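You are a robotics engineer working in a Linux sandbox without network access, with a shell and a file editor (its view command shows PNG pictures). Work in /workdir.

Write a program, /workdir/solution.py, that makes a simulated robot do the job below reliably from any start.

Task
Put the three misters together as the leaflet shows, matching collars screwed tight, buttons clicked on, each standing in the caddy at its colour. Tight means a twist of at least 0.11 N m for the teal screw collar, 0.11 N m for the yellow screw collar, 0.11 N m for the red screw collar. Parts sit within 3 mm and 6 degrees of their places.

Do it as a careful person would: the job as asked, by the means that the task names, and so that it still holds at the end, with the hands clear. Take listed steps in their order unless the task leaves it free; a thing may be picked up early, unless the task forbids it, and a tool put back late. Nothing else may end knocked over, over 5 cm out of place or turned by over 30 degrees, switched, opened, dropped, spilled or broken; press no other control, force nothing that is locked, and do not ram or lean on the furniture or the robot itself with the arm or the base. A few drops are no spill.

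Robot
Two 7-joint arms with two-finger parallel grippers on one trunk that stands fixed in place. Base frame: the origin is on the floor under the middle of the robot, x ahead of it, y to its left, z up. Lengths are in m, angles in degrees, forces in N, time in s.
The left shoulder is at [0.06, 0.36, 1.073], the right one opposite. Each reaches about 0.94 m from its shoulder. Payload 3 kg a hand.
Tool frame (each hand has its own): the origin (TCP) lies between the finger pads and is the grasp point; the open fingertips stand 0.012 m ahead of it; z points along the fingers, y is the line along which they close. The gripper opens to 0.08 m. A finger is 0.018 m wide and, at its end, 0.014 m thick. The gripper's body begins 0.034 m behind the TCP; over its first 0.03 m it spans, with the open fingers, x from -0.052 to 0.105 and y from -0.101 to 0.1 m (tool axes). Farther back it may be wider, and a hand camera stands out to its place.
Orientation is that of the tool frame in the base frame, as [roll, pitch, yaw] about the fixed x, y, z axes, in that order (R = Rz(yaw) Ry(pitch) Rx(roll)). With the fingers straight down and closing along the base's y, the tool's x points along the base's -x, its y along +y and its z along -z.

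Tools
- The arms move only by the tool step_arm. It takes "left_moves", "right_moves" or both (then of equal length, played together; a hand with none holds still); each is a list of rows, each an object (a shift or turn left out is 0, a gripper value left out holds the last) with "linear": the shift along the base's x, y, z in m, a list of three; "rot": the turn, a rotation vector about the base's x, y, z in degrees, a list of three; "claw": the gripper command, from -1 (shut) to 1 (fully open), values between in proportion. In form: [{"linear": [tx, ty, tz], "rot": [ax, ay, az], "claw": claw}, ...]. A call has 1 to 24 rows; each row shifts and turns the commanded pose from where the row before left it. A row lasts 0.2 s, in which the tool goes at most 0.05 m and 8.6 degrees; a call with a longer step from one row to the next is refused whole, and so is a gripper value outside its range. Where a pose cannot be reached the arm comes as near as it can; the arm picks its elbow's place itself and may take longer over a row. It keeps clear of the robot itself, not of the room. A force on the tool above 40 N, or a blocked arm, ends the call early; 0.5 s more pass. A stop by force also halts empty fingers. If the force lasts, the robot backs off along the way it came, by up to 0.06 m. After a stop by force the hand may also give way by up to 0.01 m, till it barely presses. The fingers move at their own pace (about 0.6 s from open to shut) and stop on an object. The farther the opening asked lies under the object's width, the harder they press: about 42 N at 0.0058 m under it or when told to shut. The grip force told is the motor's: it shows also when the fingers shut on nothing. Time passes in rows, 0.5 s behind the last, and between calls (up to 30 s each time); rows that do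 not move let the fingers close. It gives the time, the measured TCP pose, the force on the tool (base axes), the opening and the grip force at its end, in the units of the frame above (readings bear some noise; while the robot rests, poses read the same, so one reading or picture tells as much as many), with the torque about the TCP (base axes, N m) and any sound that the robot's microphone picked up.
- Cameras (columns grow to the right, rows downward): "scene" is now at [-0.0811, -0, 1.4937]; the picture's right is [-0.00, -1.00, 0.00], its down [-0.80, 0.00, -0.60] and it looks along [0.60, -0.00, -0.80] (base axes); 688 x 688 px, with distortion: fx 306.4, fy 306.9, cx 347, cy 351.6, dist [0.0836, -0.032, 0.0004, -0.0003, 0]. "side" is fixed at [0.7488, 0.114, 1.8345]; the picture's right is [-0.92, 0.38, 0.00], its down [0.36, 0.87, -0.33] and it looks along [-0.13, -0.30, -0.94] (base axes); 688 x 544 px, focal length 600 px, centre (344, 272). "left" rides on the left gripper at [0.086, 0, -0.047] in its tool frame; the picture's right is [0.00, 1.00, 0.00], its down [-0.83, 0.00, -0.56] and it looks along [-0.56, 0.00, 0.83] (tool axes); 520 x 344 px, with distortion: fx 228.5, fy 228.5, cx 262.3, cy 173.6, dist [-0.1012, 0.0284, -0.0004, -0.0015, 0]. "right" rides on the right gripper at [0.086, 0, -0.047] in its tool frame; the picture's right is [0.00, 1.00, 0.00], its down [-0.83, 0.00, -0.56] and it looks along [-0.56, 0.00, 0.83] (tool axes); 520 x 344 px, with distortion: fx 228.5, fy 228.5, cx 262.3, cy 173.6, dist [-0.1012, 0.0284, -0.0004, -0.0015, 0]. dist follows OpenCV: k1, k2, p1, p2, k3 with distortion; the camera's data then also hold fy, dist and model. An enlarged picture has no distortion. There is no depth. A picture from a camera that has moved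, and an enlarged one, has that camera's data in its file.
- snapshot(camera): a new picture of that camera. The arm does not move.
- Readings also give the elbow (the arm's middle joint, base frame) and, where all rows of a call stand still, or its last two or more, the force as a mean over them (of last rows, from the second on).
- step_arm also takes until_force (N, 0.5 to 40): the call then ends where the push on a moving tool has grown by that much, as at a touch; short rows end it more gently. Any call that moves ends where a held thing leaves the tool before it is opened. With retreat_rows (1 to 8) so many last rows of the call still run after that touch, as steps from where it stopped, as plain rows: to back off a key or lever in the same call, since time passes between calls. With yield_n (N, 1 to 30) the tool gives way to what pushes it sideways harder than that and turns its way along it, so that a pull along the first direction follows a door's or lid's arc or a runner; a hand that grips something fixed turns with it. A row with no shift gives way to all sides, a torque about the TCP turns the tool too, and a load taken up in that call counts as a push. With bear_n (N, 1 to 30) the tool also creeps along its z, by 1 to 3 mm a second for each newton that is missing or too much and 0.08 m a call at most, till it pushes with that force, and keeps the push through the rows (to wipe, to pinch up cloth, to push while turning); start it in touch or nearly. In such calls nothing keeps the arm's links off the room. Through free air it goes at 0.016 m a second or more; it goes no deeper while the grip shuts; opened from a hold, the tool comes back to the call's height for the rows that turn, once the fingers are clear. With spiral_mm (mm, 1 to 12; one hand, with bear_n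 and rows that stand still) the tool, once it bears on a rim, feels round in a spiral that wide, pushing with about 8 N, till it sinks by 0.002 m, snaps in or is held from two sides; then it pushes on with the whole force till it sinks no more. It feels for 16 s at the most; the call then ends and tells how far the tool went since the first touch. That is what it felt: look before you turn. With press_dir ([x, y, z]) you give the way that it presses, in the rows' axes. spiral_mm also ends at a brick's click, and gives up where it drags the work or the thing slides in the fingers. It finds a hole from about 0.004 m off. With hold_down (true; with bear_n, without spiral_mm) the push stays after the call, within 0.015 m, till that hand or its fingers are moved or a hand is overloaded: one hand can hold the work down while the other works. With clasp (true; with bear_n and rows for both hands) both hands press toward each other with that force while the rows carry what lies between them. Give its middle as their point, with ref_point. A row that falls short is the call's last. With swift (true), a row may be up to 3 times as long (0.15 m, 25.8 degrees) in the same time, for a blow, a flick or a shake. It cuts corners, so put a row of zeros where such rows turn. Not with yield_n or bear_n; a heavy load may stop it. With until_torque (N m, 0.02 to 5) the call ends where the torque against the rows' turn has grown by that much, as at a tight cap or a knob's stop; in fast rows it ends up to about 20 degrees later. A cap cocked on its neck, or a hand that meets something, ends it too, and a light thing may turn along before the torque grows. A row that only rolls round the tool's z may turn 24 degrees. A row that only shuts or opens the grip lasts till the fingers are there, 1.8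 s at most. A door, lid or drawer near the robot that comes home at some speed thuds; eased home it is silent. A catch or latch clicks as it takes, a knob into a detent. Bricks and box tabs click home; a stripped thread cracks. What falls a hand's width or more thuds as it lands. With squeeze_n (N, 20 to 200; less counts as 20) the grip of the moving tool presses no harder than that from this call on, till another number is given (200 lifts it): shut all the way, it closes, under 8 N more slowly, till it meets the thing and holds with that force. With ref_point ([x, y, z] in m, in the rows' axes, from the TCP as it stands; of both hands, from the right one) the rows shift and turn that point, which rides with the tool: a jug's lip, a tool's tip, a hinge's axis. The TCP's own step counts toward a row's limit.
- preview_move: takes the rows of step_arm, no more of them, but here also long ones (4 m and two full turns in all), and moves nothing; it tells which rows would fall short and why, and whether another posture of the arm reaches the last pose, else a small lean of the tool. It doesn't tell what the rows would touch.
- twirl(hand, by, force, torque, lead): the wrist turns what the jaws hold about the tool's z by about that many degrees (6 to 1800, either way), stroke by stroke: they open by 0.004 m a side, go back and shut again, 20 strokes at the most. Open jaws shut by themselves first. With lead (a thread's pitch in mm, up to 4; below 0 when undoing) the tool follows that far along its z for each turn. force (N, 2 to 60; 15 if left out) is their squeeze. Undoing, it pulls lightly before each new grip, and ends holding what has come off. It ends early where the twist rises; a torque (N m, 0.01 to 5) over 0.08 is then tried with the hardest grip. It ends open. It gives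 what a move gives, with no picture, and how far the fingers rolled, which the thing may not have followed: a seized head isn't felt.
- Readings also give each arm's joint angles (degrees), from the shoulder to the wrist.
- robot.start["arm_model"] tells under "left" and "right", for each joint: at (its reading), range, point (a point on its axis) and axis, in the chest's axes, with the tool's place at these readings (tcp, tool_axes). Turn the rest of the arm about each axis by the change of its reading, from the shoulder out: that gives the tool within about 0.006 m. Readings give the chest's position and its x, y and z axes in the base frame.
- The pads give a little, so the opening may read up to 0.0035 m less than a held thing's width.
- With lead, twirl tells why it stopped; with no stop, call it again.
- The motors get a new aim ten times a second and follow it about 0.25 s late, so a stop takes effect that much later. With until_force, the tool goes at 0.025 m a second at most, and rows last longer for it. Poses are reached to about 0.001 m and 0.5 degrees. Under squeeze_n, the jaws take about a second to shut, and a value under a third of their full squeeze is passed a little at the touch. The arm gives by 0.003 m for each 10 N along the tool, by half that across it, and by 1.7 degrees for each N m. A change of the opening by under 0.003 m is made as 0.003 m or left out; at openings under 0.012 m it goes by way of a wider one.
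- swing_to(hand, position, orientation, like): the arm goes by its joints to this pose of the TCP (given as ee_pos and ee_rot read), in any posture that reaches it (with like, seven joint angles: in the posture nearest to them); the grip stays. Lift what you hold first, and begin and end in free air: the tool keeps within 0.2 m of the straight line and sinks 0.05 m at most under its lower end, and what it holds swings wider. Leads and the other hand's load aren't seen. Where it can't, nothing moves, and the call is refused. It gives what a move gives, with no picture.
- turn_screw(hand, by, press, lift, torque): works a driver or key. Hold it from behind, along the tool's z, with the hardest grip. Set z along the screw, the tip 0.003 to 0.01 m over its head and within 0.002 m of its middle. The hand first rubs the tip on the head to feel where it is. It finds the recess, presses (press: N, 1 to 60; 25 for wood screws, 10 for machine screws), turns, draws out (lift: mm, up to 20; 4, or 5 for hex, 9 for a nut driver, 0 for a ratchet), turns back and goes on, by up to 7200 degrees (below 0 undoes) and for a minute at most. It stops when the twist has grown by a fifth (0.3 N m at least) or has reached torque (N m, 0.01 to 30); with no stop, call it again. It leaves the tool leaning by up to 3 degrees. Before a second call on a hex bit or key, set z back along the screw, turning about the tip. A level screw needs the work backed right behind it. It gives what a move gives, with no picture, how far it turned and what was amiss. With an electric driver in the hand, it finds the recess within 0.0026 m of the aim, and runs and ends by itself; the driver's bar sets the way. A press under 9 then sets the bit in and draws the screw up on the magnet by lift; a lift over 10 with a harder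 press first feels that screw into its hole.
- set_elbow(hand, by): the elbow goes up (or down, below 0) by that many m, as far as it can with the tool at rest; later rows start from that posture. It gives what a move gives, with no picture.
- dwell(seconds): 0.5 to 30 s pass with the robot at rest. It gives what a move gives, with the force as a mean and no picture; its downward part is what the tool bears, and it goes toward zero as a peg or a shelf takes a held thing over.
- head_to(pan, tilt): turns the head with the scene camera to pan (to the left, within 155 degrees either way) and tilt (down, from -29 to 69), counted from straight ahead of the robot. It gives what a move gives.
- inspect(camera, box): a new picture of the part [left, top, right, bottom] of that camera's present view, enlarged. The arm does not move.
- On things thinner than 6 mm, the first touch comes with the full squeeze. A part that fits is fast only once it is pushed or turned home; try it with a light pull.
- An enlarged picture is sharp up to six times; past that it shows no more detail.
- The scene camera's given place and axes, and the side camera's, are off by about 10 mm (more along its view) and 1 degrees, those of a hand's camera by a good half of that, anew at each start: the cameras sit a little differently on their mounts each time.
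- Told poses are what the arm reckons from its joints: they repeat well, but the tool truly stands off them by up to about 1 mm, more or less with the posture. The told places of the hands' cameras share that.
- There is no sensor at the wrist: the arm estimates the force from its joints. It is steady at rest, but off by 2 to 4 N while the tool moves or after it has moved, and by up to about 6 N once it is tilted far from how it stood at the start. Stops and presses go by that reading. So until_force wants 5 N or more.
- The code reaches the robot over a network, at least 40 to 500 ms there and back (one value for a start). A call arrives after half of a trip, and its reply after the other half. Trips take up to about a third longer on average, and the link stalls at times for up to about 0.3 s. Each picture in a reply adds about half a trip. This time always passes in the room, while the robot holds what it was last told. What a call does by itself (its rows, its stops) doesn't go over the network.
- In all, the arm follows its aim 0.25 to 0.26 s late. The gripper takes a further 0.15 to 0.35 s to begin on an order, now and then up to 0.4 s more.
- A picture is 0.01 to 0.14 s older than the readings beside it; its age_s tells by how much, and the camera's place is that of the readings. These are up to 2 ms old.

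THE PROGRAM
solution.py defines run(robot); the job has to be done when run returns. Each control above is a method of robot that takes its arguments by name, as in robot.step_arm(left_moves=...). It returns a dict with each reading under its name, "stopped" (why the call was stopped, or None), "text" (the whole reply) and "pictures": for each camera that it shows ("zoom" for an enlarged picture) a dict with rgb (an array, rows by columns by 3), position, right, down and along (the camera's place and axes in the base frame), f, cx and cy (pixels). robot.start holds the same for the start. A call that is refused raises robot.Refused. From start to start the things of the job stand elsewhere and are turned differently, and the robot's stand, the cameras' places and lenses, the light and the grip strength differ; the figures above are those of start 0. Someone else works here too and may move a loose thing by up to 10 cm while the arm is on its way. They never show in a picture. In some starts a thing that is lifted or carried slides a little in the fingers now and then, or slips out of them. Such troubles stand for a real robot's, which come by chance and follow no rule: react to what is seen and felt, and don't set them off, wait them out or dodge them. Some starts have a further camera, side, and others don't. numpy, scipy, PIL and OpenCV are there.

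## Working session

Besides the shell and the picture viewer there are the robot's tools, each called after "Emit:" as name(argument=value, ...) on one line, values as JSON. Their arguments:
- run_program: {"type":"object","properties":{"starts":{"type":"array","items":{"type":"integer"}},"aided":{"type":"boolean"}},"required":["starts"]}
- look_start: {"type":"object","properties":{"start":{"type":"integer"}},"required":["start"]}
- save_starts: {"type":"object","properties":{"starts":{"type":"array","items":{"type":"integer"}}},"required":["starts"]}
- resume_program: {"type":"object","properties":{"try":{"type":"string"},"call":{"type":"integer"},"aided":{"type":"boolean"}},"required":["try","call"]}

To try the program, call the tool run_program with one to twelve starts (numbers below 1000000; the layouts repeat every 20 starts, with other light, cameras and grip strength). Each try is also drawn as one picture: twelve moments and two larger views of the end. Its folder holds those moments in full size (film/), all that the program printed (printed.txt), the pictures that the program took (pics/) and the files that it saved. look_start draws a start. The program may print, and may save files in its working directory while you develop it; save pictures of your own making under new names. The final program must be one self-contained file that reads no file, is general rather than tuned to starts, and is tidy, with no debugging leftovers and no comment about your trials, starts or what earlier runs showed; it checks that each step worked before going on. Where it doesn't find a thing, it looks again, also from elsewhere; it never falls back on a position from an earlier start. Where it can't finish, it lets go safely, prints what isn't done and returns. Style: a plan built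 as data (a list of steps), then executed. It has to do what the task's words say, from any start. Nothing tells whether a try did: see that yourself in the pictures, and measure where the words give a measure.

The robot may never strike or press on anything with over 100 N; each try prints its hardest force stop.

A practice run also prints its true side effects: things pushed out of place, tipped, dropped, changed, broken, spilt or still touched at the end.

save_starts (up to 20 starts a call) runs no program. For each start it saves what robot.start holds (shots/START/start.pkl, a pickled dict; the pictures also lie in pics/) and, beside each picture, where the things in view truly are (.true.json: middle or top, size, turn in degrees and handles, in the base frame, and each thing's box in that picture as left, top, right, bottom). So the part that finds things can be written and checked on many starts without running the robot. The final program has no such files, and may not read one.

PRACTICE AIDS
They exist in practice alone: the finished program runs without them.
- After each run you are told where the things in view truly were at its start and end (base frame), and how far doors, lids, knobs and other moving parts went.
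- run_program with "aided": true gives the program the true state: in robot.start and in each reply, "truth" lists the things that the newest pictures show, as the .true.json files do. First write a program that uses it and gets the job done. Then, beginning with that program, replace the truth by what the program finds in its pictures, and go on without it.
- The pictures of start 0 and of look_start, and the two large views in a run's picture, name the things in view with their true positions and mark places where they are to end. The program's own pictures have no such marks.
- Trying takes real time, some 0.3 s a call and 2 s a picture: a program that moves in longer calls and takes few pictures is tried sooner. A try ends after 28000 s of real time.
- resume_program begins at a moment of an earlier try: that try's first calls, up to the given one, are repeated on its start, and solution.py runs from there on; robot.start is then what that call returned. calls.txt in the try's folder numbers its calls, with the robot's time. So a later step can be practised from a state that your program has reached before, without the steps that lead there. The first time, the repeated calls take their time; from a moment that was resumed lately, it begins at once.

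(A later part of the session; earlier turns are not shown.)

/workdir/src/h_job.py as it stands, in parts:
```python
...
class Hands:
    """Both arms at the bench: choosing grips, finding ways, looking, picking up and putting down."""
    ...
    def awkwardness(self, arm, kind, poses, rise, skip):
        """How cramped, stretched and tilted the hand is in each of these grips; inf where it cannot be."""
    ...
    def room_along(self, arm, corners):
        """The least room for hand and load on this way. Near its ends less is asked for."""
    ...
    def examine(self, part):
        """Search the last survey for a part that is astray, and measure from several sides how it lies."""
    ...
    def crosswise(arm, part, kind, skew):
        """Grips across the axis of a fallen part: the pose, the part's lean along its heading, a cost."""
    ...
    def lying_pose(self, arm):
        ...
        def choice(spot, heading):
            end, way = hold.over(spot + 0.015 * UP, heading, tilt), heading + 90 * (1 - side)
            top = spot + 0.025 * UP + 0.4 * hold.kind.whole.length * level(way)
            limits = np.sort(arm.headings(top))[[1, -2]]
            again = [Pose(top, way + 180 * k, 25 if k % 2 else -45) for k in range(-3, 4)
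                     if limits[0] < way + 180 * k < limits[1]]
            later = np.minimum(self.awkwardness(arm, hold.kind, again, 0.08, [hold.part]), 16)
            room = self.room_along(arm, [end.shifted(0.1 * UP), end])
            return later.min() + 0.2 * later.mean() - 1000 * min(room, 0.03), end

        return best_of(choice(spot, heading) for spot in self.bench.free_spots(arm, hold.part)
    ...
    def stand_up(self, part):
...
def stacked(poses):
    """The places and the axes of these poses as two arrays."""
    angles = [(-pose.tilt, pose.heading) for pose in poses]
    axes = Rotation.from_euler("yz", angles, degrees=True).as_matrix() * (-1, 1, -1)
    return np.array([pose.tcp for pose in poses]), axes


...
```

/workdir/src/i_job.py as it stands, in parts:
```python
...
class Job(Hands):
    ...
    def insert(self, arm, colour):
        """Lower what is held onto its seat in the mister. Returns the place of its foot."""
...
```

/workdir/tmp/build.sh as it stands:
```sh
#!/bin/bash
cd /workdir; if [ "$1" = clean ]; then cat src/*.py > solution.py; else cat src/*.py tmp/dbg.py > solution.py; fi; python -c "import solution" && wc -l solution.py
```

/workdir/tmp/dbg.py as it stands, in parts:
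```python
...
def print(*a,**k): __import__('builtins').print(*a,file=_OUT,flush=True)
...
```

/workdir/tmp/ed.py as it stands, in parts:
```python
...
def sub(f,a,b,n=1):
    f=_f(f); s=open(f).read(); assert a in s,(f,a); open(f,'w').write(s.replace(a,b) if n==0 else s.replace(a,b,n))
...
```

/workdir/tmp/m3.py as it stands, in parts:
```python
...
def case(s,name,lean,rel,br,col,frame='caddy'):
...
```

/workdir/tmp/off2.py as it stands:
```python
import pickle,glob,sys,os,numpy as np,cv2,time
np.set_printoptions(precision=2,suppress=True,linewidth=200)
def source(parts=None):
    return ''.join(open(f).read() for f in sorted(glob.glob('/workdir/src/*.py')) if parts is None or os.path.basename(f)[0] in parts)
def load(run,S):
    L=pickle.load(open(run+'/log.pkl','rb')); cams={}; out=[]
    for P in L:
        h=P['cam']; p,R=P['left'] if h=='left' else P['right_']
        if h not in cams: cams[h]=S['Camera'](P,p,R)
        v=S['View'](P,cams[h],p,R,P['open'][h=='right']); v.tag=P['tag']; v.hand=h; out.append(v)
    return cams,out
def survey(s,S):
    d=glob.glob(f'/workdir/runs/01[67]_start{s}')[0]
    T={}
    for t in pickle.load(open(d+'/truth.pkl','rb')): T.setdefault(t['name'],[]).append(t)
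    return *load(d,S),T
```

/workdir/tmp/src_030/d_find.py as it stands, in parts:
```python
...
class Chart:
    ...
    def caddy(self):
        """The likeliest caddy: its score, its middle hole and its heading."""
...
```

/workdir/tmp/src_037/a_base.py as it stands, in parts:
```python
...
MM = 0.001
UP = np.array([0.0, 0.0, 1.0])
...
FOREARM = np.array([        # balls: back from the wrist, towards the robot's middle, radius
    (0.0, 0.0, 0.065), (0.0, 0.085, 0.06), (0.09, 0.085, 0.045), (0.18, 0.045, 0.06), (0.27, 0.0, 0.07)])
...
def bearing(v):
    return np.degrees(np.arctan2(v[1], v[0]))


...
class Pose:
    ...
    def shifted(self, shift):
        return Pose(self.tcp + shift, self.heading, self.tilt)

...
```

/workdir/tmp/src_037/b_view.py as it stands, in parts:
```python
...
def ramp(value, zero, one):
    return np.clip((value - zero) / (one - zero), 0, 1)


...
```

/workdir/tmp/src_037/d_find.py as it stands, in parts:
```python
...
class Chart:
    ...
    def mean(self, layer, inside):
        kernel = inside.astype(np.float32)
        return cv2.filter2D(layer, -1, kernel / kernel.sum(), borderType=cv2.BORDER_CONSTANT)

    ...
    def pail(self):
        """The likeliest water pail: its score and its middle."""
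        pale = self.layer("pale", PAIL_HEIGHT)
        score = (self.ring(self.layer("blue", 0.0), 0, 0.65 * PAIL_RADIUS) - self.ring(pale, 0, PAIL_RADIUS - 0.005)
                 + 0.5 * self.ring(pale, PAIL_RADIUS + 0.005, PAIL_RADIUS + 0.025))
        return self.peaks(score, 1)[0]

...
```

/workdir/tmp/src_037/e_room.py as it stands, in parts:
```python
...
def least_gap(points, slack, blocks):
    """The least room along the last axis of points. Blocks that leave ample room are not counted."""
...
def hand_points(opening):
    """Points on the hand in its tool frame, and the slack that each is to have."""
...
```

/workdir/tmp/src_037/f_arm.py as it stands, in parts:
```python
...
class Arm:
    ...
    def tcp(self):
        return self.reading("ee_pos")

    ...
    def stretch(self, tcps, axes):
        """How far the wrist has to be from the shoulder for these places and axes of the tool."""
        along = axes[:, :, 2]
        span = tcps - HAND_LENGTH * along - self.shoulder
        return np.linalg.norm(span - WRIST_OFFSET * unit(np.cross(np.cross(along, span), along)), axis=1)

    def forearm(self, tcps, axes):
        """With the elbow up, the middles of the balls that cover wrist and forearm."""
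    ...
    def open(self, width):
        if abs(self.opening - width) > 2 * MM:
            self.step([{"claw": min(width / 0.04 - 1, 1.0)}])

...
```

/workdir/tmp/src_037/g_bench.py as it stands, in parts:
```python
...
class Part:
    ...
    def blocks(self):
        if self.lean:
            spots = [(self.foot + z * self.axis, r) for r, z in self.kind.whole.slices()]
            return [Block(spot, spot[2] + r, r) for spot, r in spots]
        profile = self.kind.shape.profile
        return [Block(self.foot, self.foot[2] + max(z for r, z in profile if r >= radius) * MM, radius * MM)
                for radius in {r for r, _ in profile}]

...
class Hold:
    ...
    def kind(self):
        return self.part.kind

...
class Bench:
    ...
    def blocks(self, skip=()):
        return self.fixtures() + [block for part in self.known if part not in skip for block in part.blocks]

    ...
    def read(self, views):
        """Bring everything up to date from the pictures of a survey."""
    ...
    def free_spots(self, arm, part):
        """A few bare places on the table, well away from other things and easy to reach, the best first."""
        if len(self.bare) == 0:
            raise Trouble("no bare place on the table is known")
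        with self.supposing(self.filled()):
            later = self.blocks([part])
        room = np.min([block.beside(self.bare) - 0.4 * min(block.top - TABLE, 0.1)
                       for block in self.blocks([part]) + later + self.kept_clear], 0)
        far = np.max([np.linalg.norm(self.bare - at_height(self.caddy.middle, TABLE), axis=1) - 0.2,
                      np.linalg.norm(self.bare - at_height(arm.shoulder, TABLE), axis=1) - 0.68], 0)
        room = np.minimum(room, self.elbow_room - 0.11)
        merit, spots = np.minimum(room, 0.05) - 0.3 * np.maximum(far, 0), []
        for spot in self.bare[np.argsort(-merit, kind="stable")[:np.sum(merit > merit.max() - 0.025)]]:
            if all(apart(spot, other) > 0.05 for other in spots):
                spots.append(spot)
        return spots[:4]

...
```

```bash
cd /workdir; cat > tmp/t1.py <<'E'
import sys; sys.argv=sys.argv[:1]
exec(open('tmp/m3.py').read())
j,part,ok=case(10,'body',90,np.array([47,-77])*MM,28,'teal')
j.examine(part)
_aw=Hands.awkwardness
def aw(s,arm,kind,poses,rise,skip):
    r=_aw(s,arm,kind,poses,rise,skip)
    if len(poses)<=2 and np.isfinite(r).any(): print('   again',[(p.tcp.round(3),round(p.heading),p.tilt) for p in poses],r)
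    return r
Hands.awkwardness=aw
j.stand_up(part); Hands.awkwardness=_aw
j.examine(part); print(part.foot,bearing(part.axis),'stand',j.bench.stand,'caddy',j.bench.caddy.numbers,'pail',j.bench.pail.middle, part.kind.whole.tipping)
for arm in j.arms:
    G=list(j.crosswise(arm,part,part.kind,0))
    if not G: continue
    poses,leans,extra=zip(*G); c=j.awkwardness(arm,part.kind,poses,.08,[part]); t,a=stacked(poses)
    own,slack=hand_points(part.kind.opening); B=j.bench.blocks([part])
    h=least_gap(t[:,None]+own@a.transpose(0,2,1),slack,B); f=least_gap(arm.forearm(t,a),FOREARM[:,2],B); st=arm.stretch(t,a)
    for k in range(0,len(G),3): print(arm.side,poses[k].tcp.round(3),round(poses[k].heading),round(poses[k].tilt),leans[k],'%.1f hand %.3f fore %.3f str %.3f'%(c[k],h[k],f[k],st[k]))
E
python tmp/t1.py
```

```text
   again [(array([ 0.502, -0.053,  0.825]), -75, -45)] [2.25]
   again [(array([ 0.494, -0.054,  0.825]), -85, -45)] [2.25]
   again [(array([ 0.462, -0.045,  0.825]), -125, -45)] [2.25]
   again [(array([ 0.455, -0.04 ,  0.825]), -135, -45), (array([ 0.455, -0.04 ,  0.825]), 45, 25)] [2.25 1.25]
   again [(array([ 0.45 , -0.033,  0.825]), -145, -45), (array([ 0.45 , -0.033,  0.825]), 35, 25)] [2.25  1.868]
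   again [(array([ 0.445, -0.026,  0.825]), -155, -45), (array([ 0.445, -0.026,  0.825]), 25, 25)] [3.152   inf]
   again [(array([0.691, 0.149, 0.825]), -98, 25)] [1.899]
   again [(array([0.7  , 0.147, 0.825]), -108, 25), (array([0.7  , 0.147, 0.825]), 72, -45)] [1.25  inf]
   again [(array([0.708, 0.144, 0.825]), -118, 25), (array([0.708, 0.144, 0.825]), 62, -45)] [1.25  4.827]
   again [(array([0.715, 0.139, 0.825]), -128, 25), (array([0.715, 0.139, 0.825]), 52, -45)] [1.264 2.997]
   again [(array([0.721, 0.133, 0.825]), -138, 25), (array([0.721, 0.133, 0.825]), 42, -45)] [1.25  5.236]
   again [(array([0.727, 0.126, 0.825]), -148, 25), (array([0.727, 0.126, 0.825]), 32, -45)] [1.361   inf]
   again [(array([0.73 , 0.119, 0.825]), -158, 25), (array([0.73 , 0.119, 0.825]), 22, -45)] [3.031   inf]
   again [(array([0.733, 0.111, 0.825]), -168, 25), (array([0.733, 0.111, 0.825]), 12, -45)] [5.949   inf]
   again [(array([0.685, 0.166, 0.825]), -155, 25), (array([0.685, 0.166, 0.825]), 25, -45)] [5.805 9.193]
   again [(array([0.688, 0.157, 0.825]), -165, 25), (array([0.688, 0.157, 0.825]), 15, -45)] [1.575   inf]
   again [(array([0.689, 0.149, 0.825]), -175, 25), (array([0.689, 0.149, 0.825]), 5, -45)] [1.25  inf]
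   again [(array([0.689, 0.14 , 0.825]), -185, 25), (array([0.689, 0.14 , 0.825]), -5, -45)] [1.25  inf]
   again [(array([0.687, 0.132, 0.825]), -195, 25), (array([0.687, 0.132, 0.825]), -15, -45)] [1.268   inf]
   again [(array([0.684, 0.124, 0.825]), -205, 25), (array([0.684, 0.124, 0.825]), -25, -45)] [2.446   inf]
   again [(array([ 0.559, -0.124,  0.825]), -115, -45)] [2.275]
   again [(array([ 0.552, -0.12 ,  0.825]), -125, -45)] [2.25]
   again [(array([ 0.545, -0.115,  0.825]), -135, -45), (array([ 0.545, -0.115,  0.825]), 45, 25)] [2.25 1.25]
   again [(array([ 0.54 , -0.108,  0.825]), -145, -45), (array([ 0.54 , -0.108,  0.825]), 35, 25)] [2.25 1.25]
   again [(array([ 0.535, -0.101,  0.825]), -155, -45), (array([ 0.535, -0.101,  0.825]), 25, 25)] [ inf 1.25]
   again [(array([ 0.532, -0.093,  0.825]), -165, -45), (array([ 0.532, -0.093,  0.825]), 15, 25)] [ inf 1.25]
   again [(array([ 0.531, -0.084,  0.825]), -175, -45), (array([ 0.531, -0.084,  0.825]), 5, 25)] [ inf 1.25]
   again [(array([ 0.531, -0.076,  0.825]), -185, -45), (array([ 0.531, -0.076,  0.825]), -5, 25)] [2.25 1.25]
   again [(array([ 0.533, -0.067,  0.825]), -195, -45), (array([ 0.533, -0.067,  0.825]), -15, 25)] [2.534 1.572]
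   again [(array([ 0.536, -0.059,  0.825]), -205, -45), (array([ 0.536, -0.059,  0.825]), -25, 25)] [11.265  5.961]
[0.741 0.087 0.82 ] 162.41268946863437 stand (array([0.455, 0.138, 0.8  ]), 42.0) caddy [  0.612   0.013 124.653] pail [0.667 0.382 0.8  ] 17.181319461474878
right [0.647 0.117 0.82 ] -18 -5 -90.0 inf hand -0.017 fore 0.497 str 0.680
right [0.647 0.117 0.82 ] -18 0 -90.0 inf hand -0.015 fore 0.486 str 0.670
right [0.646 0.117 0.82 ] -18 5 -90.0 inf hand -0.016 fore 0.468 str 0.660
right [0.645 0.117 0.82 ] -18 10 -90.0 inf hand -0.017 fore 0.432 str 0.651
right [0.644 0.118 0.82 ] -18 15 -90.0 inf hand -0.018 fore 0.042 str 0.643
right [0.643 0.118 0.82 ] -18 20 -90.0 inf hand -0.019 fore 0.045 str 0.635
right [0.643 0.118 0.82 ] -18 25 -90.0 inf hand -0.022 fore 0.027 str 0.629
right [0.642 0.118 0.82 ] -18 30 -90.0 inf hand -0.023 fore -0.002 str 0.623
right [0.642 0.118 0.82 ] -18 35 -90.0 inf hand -0.020 fore -0.028 str 0.618
right [0.641 0.119 0.82 ] -18 40 -90.0 inf hand -0.036 fore -0.042 str 0.615
right [0.641 0.119 0.82 ] -18 45 -90.0 inf hand -0.061 fore -0.040 str 0.612
right [0.641 0.119 0.82 ] -18 50 -90.0 inf hand -0.085 fore -0.040 str 0.610
right [0.641 0.119 0.82 ] -18 55 -90.0 inf hand -0.108 fore -0.041 str 0.609
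right [0.641 0.119 0.82 ] -18 60 -90.0 inf hand -0.136 fore -0.044 str 0.609
right [0.641 0.119 0.82 ] 162 -50 90.0 inf hand -0.023 fore -0.040 str 0.610
right [0.641 0.119 0.82 ] 162 -45 90.0 inf hand -0.022 fore -0.040 str 0.612
right [0.641 0.119 0.82 ] 162 -40 90.0 inf hand -0.023 fore -0.042 str 0.615
right [0.642 0.118 0.82 ] 162 -35 90.0 inf hand -0.020 fore -0.028 str 0.618
right [0.642 0.118 0.82 ] 162 -30 90.0 inf hand -0.023 fore -0.002 str 0.623
right [0.643 0.118 0.82 ] 162 -25 90.0 inf hand -0.022 fore 0.027 str 0.629
right [0.643 0.118 0.82 ] 162 -20 90.0 inf hand -0.019 fore 0.045 str 0.635
right [0.644 0.118 0.82 ] 162 -15 90.0 inf hand -0.018 fore 0.042 str 0.643
right [0.645 0.117 0.82 ] 162 -10 90.0 inf hand -0.017 fore 0.432 str 0.651
right [0.646 0.117 0.82 ] 162 -5 90.0 inf hand -0.016 fore 0.468 str 0.660
right [0.647 0.117 0.82 ] 162 0 90.0 inf hand -0.015 fore 0.486 str 0.670
right [0.647 0.117 0.82 ] 162 5 90.0 inf hand -0.017 fore 0.497 str 0.680
left [0.641 0.119 0.82 ] -198 -50 90.0 inf hand -0.023 fore 0.450 str 0.454
left [0.641 0.119 0.82 ] -198 -45 90.0 inf hand -0.022 fore 0.469 str 0.453
left [0.641 0.119 0.82 ] -198 -40 90.0 inf hand -0.023 fore 0.508 str 0.455
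left [0.642 0.118 0.82 ] -198 -35 90.0 inf hand -0.020 fore 0.524 str 0.459
left [0.642 0.118 0.82 ] -198 -30 90.0 inf hand -0.023 fore -0.047 str 0.466
left [0.643 0.118 0.82 ] -198 -25 90.0 inf hand -0.022 fore 0.016 str 0.475
left [0.643 0.118 0.82 ] -198 -20 90.0 inf hand -0.019 fore 0.049 str 0.486
left [0.644 0.118 0.82 ] -198 -15 90.0 inf hand -0.018 fore 0.035 str 0.500
left [0.645 0.117 0.82 ] -198 -10 90.0 inf hand -0.017 fore 0.431 str 0.515
left [0.646 0.117 0.82 ] -198 -5 90.0 inf hand -0.016 fore 0.461 str 0.531
left [0.647 0.117 0.82 ] -198 0 90.0 inf hand -0.015 fore 0.486 str 0.549
left [0.647 0.117 0.82 ] -198 5 90.0 inf hand -0.017 fore 0.507 str 0.567
left [0.647 0.117 0.82 ] -18 -5 -90.0 inf hand -0.017 fore 0.507 str 0.567
left [0.647 0.117 0.82 ] -18 0 -90.0 inf hand -0.015 fore 0.486 str 0.549
left [0.646 0.117 0.82 ] -18 5 -90.0 inf hand -0.016 fore 0.461 str 0.531
left [0.645 0.117 0.82 ] -18 10 -90.0 inf hand -0.017 fore 0.431 str 0.515
left [0.644 0.118 0.82 ] -18 15 -90.0 inf hand -0.018 fore 0.035 str 0.500
left [0.643 0.118 0.82 ] -18 20 -90.0 inf hand -0.019 fore 0.049 str 0.486
left [0.643 0.118 0.82 ] -18 25 -90.0 inf hand -0.022 fore 0.016 str 0.475
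left [0.642 0.118 0.82 ] -18 30 -90.0 inf hand -0.023 fore -0.047 str 0.466
left [0.642 0.118 0.82 ] -18 35 -90.0 inf hand -0.020 fore 0.524 str 0.459
left [0.641 0.119 0.82 ] -18 40 -90.0 inf hand -0.036 fore 0.508 str 0.455
left [0.641 0.119 0.82 ] -18 45 -90.0 inf hand -0.061 fore 0.469 str 0.453
left [0.641 0.119 0.82 ] -18 50 -90.0 inf hand -0.085 fore 0.450 str 0.454
left [0.641 0.119 0.82 ] -18 55 -90.0 inf hand -0.108 fore 0.428 str 0.457
left [0.641 0.119 0.82 ] -18 60 -90.0 inf hand -0.136 fore 0.034 str 0.463
```

```bash
cd /workdir; cat > tmp/t1.py <<'E'
import sys; sys.argv=sys.argv[:1]
exec(open('tmp/m3.py').read())
j,part,ok=case(10,'body',90,np.array([47,-77])*MM,28,'teal')
_ra=Hands.room_along; _bo=best_of; R=[]
def ra(s,arm,c): r=_ra(s,arm,c); R.append(r); return r
Hands.room_along=ra
def best_of(ch):
    L=[(c[0],R[-1],c[1]) for c in ch]
    for c,r,e in sorted(L,key=lambda l:l[0])[:14]: print('   %.1f room %.3f later %.1f'%(c,r,c+1000*min(r,.03)),e.tcp.round(3),round(e.heading),round(e.tilt))
    print('   good:',[(round(r,3),round(c+1000*min(r,.03),1)) for c,r,e in L if c+1000*min(r,.03)<12])
    return _bo([(c,e) for c,r,e in L])
for k in range(2):
    j.examine(part); j.stand_up(part); print(out)
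E
python tmp/t1.py
```

```text
   -10.8 room 0.035 later 19.2 [0.734 0.089 0.835] -198 10
   -10.8 room 0.040 later 19.2 [0.729 0.082 0.835] -208 10
   -10.8 room 0.034 later 19.2 [0.689 0.136 0.835] -195 10
   -10.8 room 0.030 later 19.2 [ 0.612 -0.112  0.835] -225 10
   -10.8 room 0.041 later 19.2 [ 0.603 -0.119  0.835] -235 10
   -10.5 room 0.030 later 19.2 [ 0.474 -0.05   0.835] 65 10
   -8.4 room 0.028 later 19.2 [0.737 0.096 0.835] -188 10
   -6.1 room 0.008 later 2.0 [ 0.629 -0.089  0.835] -195 10
   -6.0 room 0.025 later 19.2 [0.722 0.074 0.835] -218 10
   -5.9 room 0.025 later 19.2 [0.693 0.142 0.835] -185 10
   -5.1 room 0.024 later 19.2 [0.689 0.152 0.835] -98 10
   -5.1 room 0.010 later 5.1 [0.535 0.011 0.835] -155 10
   -4.7 room 0.024 later 19.2 [0.678 0.151 0.835] -78 10
   -4.2 room 0.023 later 19.2 [ 0.466 -0.044  0.835] 55 10
   good: [(np.float64(-0.005), np.float64(2.7)), (np.float64(-0.006), np.float64(2.7)), (np.float64(0.001), np.float64(2.7)), (np.float64(0.005), np.float64(1.6)), (np.float64(0.002), np.float64(2.3)), (np.float64(0.01), np.float64(5.1)), (np.float64(-0.003), np.float64(2.3)), (np.float64(-0.007), np.float64(3.0)), (np.float64(-0.006), np.float64(1.9)), (np.float64(0.006), np.float64(1.7)), (np.float64(0.003), np.float64(1.9)), (np.float64(0.007), np.float64(3.1)), (np.float64(0.005), np.float64(4.9)), (np.float64(0.001), np.float64(8.1)), (np.float64(0.0), np.float64(7.3)), (np.float64(-0.006), np.float64(3.3)), (np.float64(-0.002), np.float64(3.0)), (np.float64(-0.004), np.float64(3.0)), (np.float64(-0.003), np.float64(3.0)), (np.float64(-0.002), np.float64(4.3)), (np.float64(0.006), np.float64(2.7)), (np.float64(0.006), np.float64(2.7)), (np.float64(0.005), np.float64(1.6)), (np.float64(-0.003), np.float64(1.6)), (np.float64(-0.003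), np.float64(3.0)), (np.float64(-0.004), np.float64(3.0)), (np.float64(-0.002), np.float64(3.0)), (np.float64(0.006), np.float64(1.6)), (np.float64(0.008), np.float64(2.0)), (np.float64(0.012), np.float64(7.7))]
['37l@8 t10 lay']
   -10.8 room 0.032 later 19.2 [0.708 0.097 0.835] -198 0
   -10.8 room 0.041 later 19.2 [ 0.588 -0.097  0.835] -235 0
   -10.5 room 0.030 later 19.2 [ 0.485 -0.026  0.835] 65 0
   -10.0 room 0.029 later 19.2 [ 0.469 -0.     0.835] -25 0
   -9.1 room 0.012 later 3.0 [0.614 0.145 0.835] 5 0
   -8.4 room 0.028 later 19.2 [0.711 0.1   0.835] -188 0
   -8.3 room 0.028 later 19.2 [0.685 0.126 0.835] -98 0
   -7.8 room 0.027 later 19.2 [ 0.593 -0.093  0.835] -225 0
   -6.7 room 0.010 later 3.3 [0.616 0.143 0.835] 15 0
   -5.9 room 0.025 later 19.2 [0.635 0.166 0.835] -65 0
   -5.9 room 0.025 later 19.2 [0.664 0.143 0.835] -195 0
   -5.9 room 0.025 later 19.2 [0.666 0.145 0.835] -185 0
   -5.2 room 0.008 later 3.0 [0.682 0.077 0.835] 72 0
   -4.9 room 0.007 later 1.9 [0.679 0.08  0.835] 62 0
   good: [(np.float64(-0.004), np.float64(2.7)), (np.float64(0.006), np.float64(2.7)), (np.float64(0.001), np.float64(2.7)), (np.float64(-0.004), np.float64(1.6)), (np.float64(-0.007), np.float64(2.3)), (np.float64(0.008), np.float64(5.1)), (np.float64(-0.004), np.float64(2.3)), (np.float64(0.008), np.float64(3.0)), (np.float64(0.007), np.float64(1.9)), (np.float64(-0.002), np.float64(1.7)), (np.float64(-0.005), np.float64(1.9)), (np.float64(0.005), np.float64(3.1)), (np.float64(-0.003), np.float64(4.9)), (np.float64(-0.008), np.float64(8.1)), (np.float64(0.006), np.float64(7.3)), (np.float64(0.01), np.float64(3.3)), (np.float64(0.012), np.float64(3.0)), (np.float64(-0.0), np.float64(3.0)), (np.float64(-0.006), np.float64(3.0)), (np.float64(-0.003), np.float64(4.3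)), (np.float64(0.001), np.float64(2.7)), (np.float64(0.005), np.float64(2.7)), (np.float64(0.006), np.float64(1.6)), (np.float64(0.006), np.float64(1.6)), (np.float64(0.006), np.float64(3.0)), (np.float64(-0.0), np.float64(3.0)), (np.float64(-0.0), np.float64(3.0)), (np.float64(-0.002), np.float64(1.6)), (np.float64(-0.002), np.float64(2.0)), (np.float64(0.002), np.float64(7.7))]
['37l@8 t10 lay', '35l@35 t0 lay']
```

```bash
cd /workdir; python - <<'E'
import sys; sys.path.insert(0,'tmp')
from ed import *
sub('src/h_job.py', '''            later = np.minimum(self.awkwardness(arm, hold.kind, again, 0.08, [hold.part]), 16)
            room = self.room_along(arm, [end.shifted(0.1 * UP), end])
            return later.min() + 0.2 * later.mean() - 1000 * min(room, 0.03), end
''','''            now, *later = self.awkwardness(arm, hold.kind, [end, *again], 0.08, [hold.part])
            later = np.minimum(later, 20)
            room = self.room_along(arm, [end.shifted(0.1 * UP), end])
            return now + later.min() + 0.2 * later.mean() + 40 * ramp(room, 0.018, 0.0) ** 2, end
''')
sub('src/g_bench.py','merit.max() - 0.025','merit.max() - 0.035')
sub('src/g_bench.py','return spots[:4]','return spots[:6]')
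E
grep -n "def ramp" -A4 src/*.py; tmp/build.sh; python tmp/m3.py 10 body 90 47 -77 28 teal;  REPS=4 timeout 550 python tmp/mock2.py body 0 1 2 3 4 5 6 7 8 9 > tmp/m2_b.txt 2>&1 & REPS=4 timeout 550 python tmp/mock2.py body 10 11 12 13 14 15 16 17 18 19 > tmp/m2_c.txt 2>&1; wait; cat tmp/m2_b.txt tmp/m2_c.txt | sed 's/stand.*reach//' | cut -c1-200
```

```text
src/b_view.py:113:def ramp(value, zero, one):
src/b_view.py-114-    return np.clip((value - zero) / (one - zero), 0, 1)
src/b_view.py-115-
src/b_view.py-116-
src/b_view.py-117-def band(value, low_zero, low_one, high_one, high_zero):
2417 solution.py
teal False 37l@8 t10 lay | 21r@103 t-25→60 ok
0 body 90 caddy [ 30 -82] -177  0.61 infr@99 t-5 lay no hand has room to take the red 2s
0 body 90 caddy [   9 -164] 158  0.52 7r@93 t-30→60 ok 2s
0 body 90 caddy [   4 -118] -162  0.57 8r@66 t-30→60 ok 2s
0 body 90 caddy [-18  95] -112  0.79 33l@61 t5 lay | 5l@105 t-45→45 ok 7s
1 body 90 caddy [  54 -147] 3  0.59 4r@105 t-45→45 ok 2s
1 body 90 caddy [  18 -114] 129  0.62 34r@35 t-0 lay | 6r@105 t-50→40 ok 6s
1 body 90 caddy [ -78 -222] -102  0.51 4r@105 t-50→40 ok 2s
1 body 90 caddy [ 74 -83] -158  0.66 36r@117 t10 lay | 6l@104 t-30→60 ok 6s
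2 body 90 caddy [-37 -71] -173  0.57 infr@99 t-5 lay no hand has room to take the red 5s
2 body 90 caddy [-114  -38] 84  0.59 infr@105 t-55 lay no hand has room to take the tea 2s
2 body 90 caddy [ 31 125] -147  0.78 34l@35 t-0 lay | 7r@104 t-30→60 ok 7s
2 body 90 caddy [-48  65] 0  0.70 infr@105 t-50 lay no hand has room to take the tea 3s
3 body 90 caddy [ 34 -66] 166  0.56 44r@8 t-0 lay | 5r@104 t-30→60 ok 10s
3 body 90 caddy [-41  58] -20  0.67 infr@99 t-5 lay no hand has room to take the tea 3s
3 body 90 caddy [ -62 -155] 116  0.46 33r@61 t10 lay | 5r@104 t-35→55 ok 8s
3 body 90 caddy [76 48] -5  0.68 7r@120 t-30→60 ok 5s
4 body 90 caddy [153 -60] -125  0.77 4r@105 t-50→40 ok 2s
4 body 90 caddy [  -5 -157] -174  0.62 9r@66 t-30→60 ok 1s
4 body 90 caddy [  -7 -127] 26  0.65 34r@88 t-0 lay | 4r@105 t-50→40 ok 5s
4 body 90 caddy [ -57 -157] 14  0.60 8r@66 t-30→60 ok 1s
5 body 90 caddy [118 121] 101  0.85 36r@35 t20 lay | 5l@105 t-50→40 ok 5s
5 body 90 caddy [ -17 -117] 73  0.59 28l@66 t-25→60 ok 2s
5 body 90 caddy [  39 -122] -64  0.59 5l@105 t-45→45 ok 2s
5 body 90 caddy [-53 -70] -172  0.63 infr@99 t-5 lay no hand has room to take the tea 2s
6 body 90 caddy [ 14 -64] 7  0.61 infr@105 t-50 lay no hand has room to take the yel 2s
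6 body 90 caddy [ -3 -91] -13  0.58 14r@121 t-50→40 ok 2s
6 body 90 caddy [-14 -90] 160  0.58 39r@8 t15 lay | 4r@105 t-50→40 ok 6s
6 body 90 caddy [  -7 -119] 24  0.55 35r@88 t-0 lay | 4r@105 t-50→40 ok 5s
7 body 90 caddy [  37 -135] -32  0.50 7l@66 t-30→60 ok 1s
7 body 90 caddy [ 177 -110] 34  0.54 4r@104 t-30→60 ok 2s
7 body 90 caddy [43 47] -1  0.68 37r@115 t-0 lay | 11l@66 t-30→60 ok 6s
7 body 90 caddy [152 -61] -115  0.59 4r@105 t-40→50 ok 2s
8 body 90 caddy [-64 127] 39  0.89 36l@61 t-5 lay | 4r@105 t-50→40 ok 6s
8 body 90 caddy [-129 -116] 160  0.64 35r@35 t15 lay | 5r@105 t-50→40 ok 5s
8 body 90 caddy [-116 -114] 110  0.64 35r@35 t10 lay | 5r@105 t-50→40 ok 5s
8 body 90 caddy [ -17 -227] -68  0.57 8l@66 t-30→60 ok 2s
9 body 90 caddy [-37 -76] -7  0.62 infr@105 t-50 lay no hand has room to take the yel 2s
9 body 90 caddy [-53 -80] 154  0.60 37r@8 t-25 lay | 9l@104 t-30→60 ok 5s
9 body 90 caddy [ -81 -145] 177  0.57 7r@105 t-45→45 ok 1s
9 body 90 caddy [ -29 -129] -96  0.63 7r@66 t-30→60 ok 1s
[(('body', 'no'), 8), (('body', 'ok'), 32)]
10 body 90 caddy [52 95] -80  0.57 37r@8 t5 lay | 4r@105 t-50→40 ok 7s
10 body 90 caddy [55 86] -51  0.58 35r@35 t0 lay | 6r@105 t-50→40 ok 7s
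10 body 90 caddy [17 61] -22  0.61 41l@8 t-35 lay | 8l@66 t-30→60 ok 7s
10 body 90 caddy [-19  95] 4  0.57 36r@8 t0 lay | 5r@105 t-50→40 ok 7s
11 body 90 caddy [-36 -95] -11  0.67 move red body | 10l@120 t-35→55 ok 6s
11 body 90 caddy [ -18 -110] 147  0.65 35r@35 t-0 lay | 4r@105 t-50→40 ok 6s
11 body 90 caddy [  85 -127] 9  0.64 5r@104 t-30→60 ok 2s
11 body 90 caddy [ -16 -131] 16  0.63 34r@61 t0 lay | 6l@105 t-50→40 ok 6s
12 body 90 caddy [-166   99] 164  0.68 35r@88 t0 lay | 4r@105 t-50→40 ok 7s
12 body 90 caddy [-43  79] 30  0.64 13r@121 t-50→40 ok 2s
12 body 90 caddy [ 221 -158] 170  0.45 4r@104 t-35→55 ok 2s
12 body 90 caddy [105 109] 140  0.67 5r@104 t-30→60 ok 2s
13 body 90 caddy [-92  87] -166  0.72 move teal body | 34r@61 t5 lay | 5l@105 t-50→40 ok 11s
13 body 90 caddy [21 60] -12  0.67 infr@99 t-5 lay no hand has room to take the red 4s
13 body 90 caddy [129  47] 102  0.65 6l@104 t-30→60 ok 2s
13 body 90 caddy [-88 264] 46  0.89 24l@66 t-25→60 ok 1s
14 body 90 caddy [-163  183] 113  0.53 4r@105 t-50→40 ok 2s
14 body 90 caddy [-75 120] -169  0.64 6l@105 t-50→40 ok 1s
14 body 90 caddy [111  66] -162  0.83 37l@8 t-15 lay | 5l@105 t-50→40 ok 4s
14 body 90 caddy [-168  160] 6  0.54 8r@66 t-30→60 ok 1s
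15 body 90 caddy [-267  -89] -105  0.61 4r@105 t-50→40 ok 2s
15 body 90 caddy [  7 -82] 23  0.66 39r@8 t5 lay | 5r@105 t-50→40 ok 5s
15 body 90 caddy [ -47 -104] 52  0.62 34r@62 t-5 lay | 5r@105 t-50→40 ok 6s
15 body 90 caddy [ -16 -117] -167  0.62 7r@93 t-30→60 ok 2s
16 body 90 caddy [-67 177] -91  0.72 7l@66 t-30→60 ok 2s
16 body 90 caddy [  55 -107] 9  0.47 7r@121 t-45→45 ok 2s
16 body 90 caddy [-62 105] 53  0.65 5l@105 t-40→50 ok 1s
16 body 90 caddy [-71  68] -18  0.61 infr@99 t-5 lay no hand has room to take the red 2s
17 body 90 caddy [-26 -84] 148  0.58 35r@35 t-10 lay | 12r@104 t35→-55 ok 5s
17 body 90 caddy [-33 -69] -6  0.59 infr@105 t-55 lay no hand has room to take the red 2s
17 body 90 caddy [-86 -80] 131  0.56 35r@35 t0 lay | 12r@104 t35→-55 ok 5s
17 body 90 caddy [-115 -127] 40  0.51 38r@8 t20 lay | 4r@105 t-50→40 ok 6s
18 body 90 caddy [ -6 179] -140  0.81 12l@104 t-30→60 ok 2s
18 body 90 caddy [ 57 143] -163  0.78 6l@104 t-35→55 ok 2s
18 body 90 caddy [  22 -150] -37  0.48 5l@104 t-30→60 ok 2s
18 body 90 caddy [ 11 -86] 18  0.54 move teal body | 36r@8 t-0 lay | 7l@93 t-30→60 ok 9s
19 body 90 caddy [-246   10] 121  0.79 8l@66 t-30→60 ok 2s
19 body 90 caddy [ -19 -126] -53  0.60 5l@105 t-50→40 ok 2s
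19 body 90 caddy [  30 -106] 177  0.61 35r@116 t-5 lay | 4r@105 t-50→40 ok 5s
19 body 90 caddy [ -41 -119] -110  0.61 11r@121 t-50→40 ok 2s
[(('body', 'no'), 3), (('body', 'ok'), 37)]
```

```bash
cd /workdir; tmp/build.sh; timeout 560 python tmp/mock.py > tmp/mock_after.txt 2>&1; grep -c "All three" tmp/mock_after.txt
```

```text
2417 solution.py
20
```

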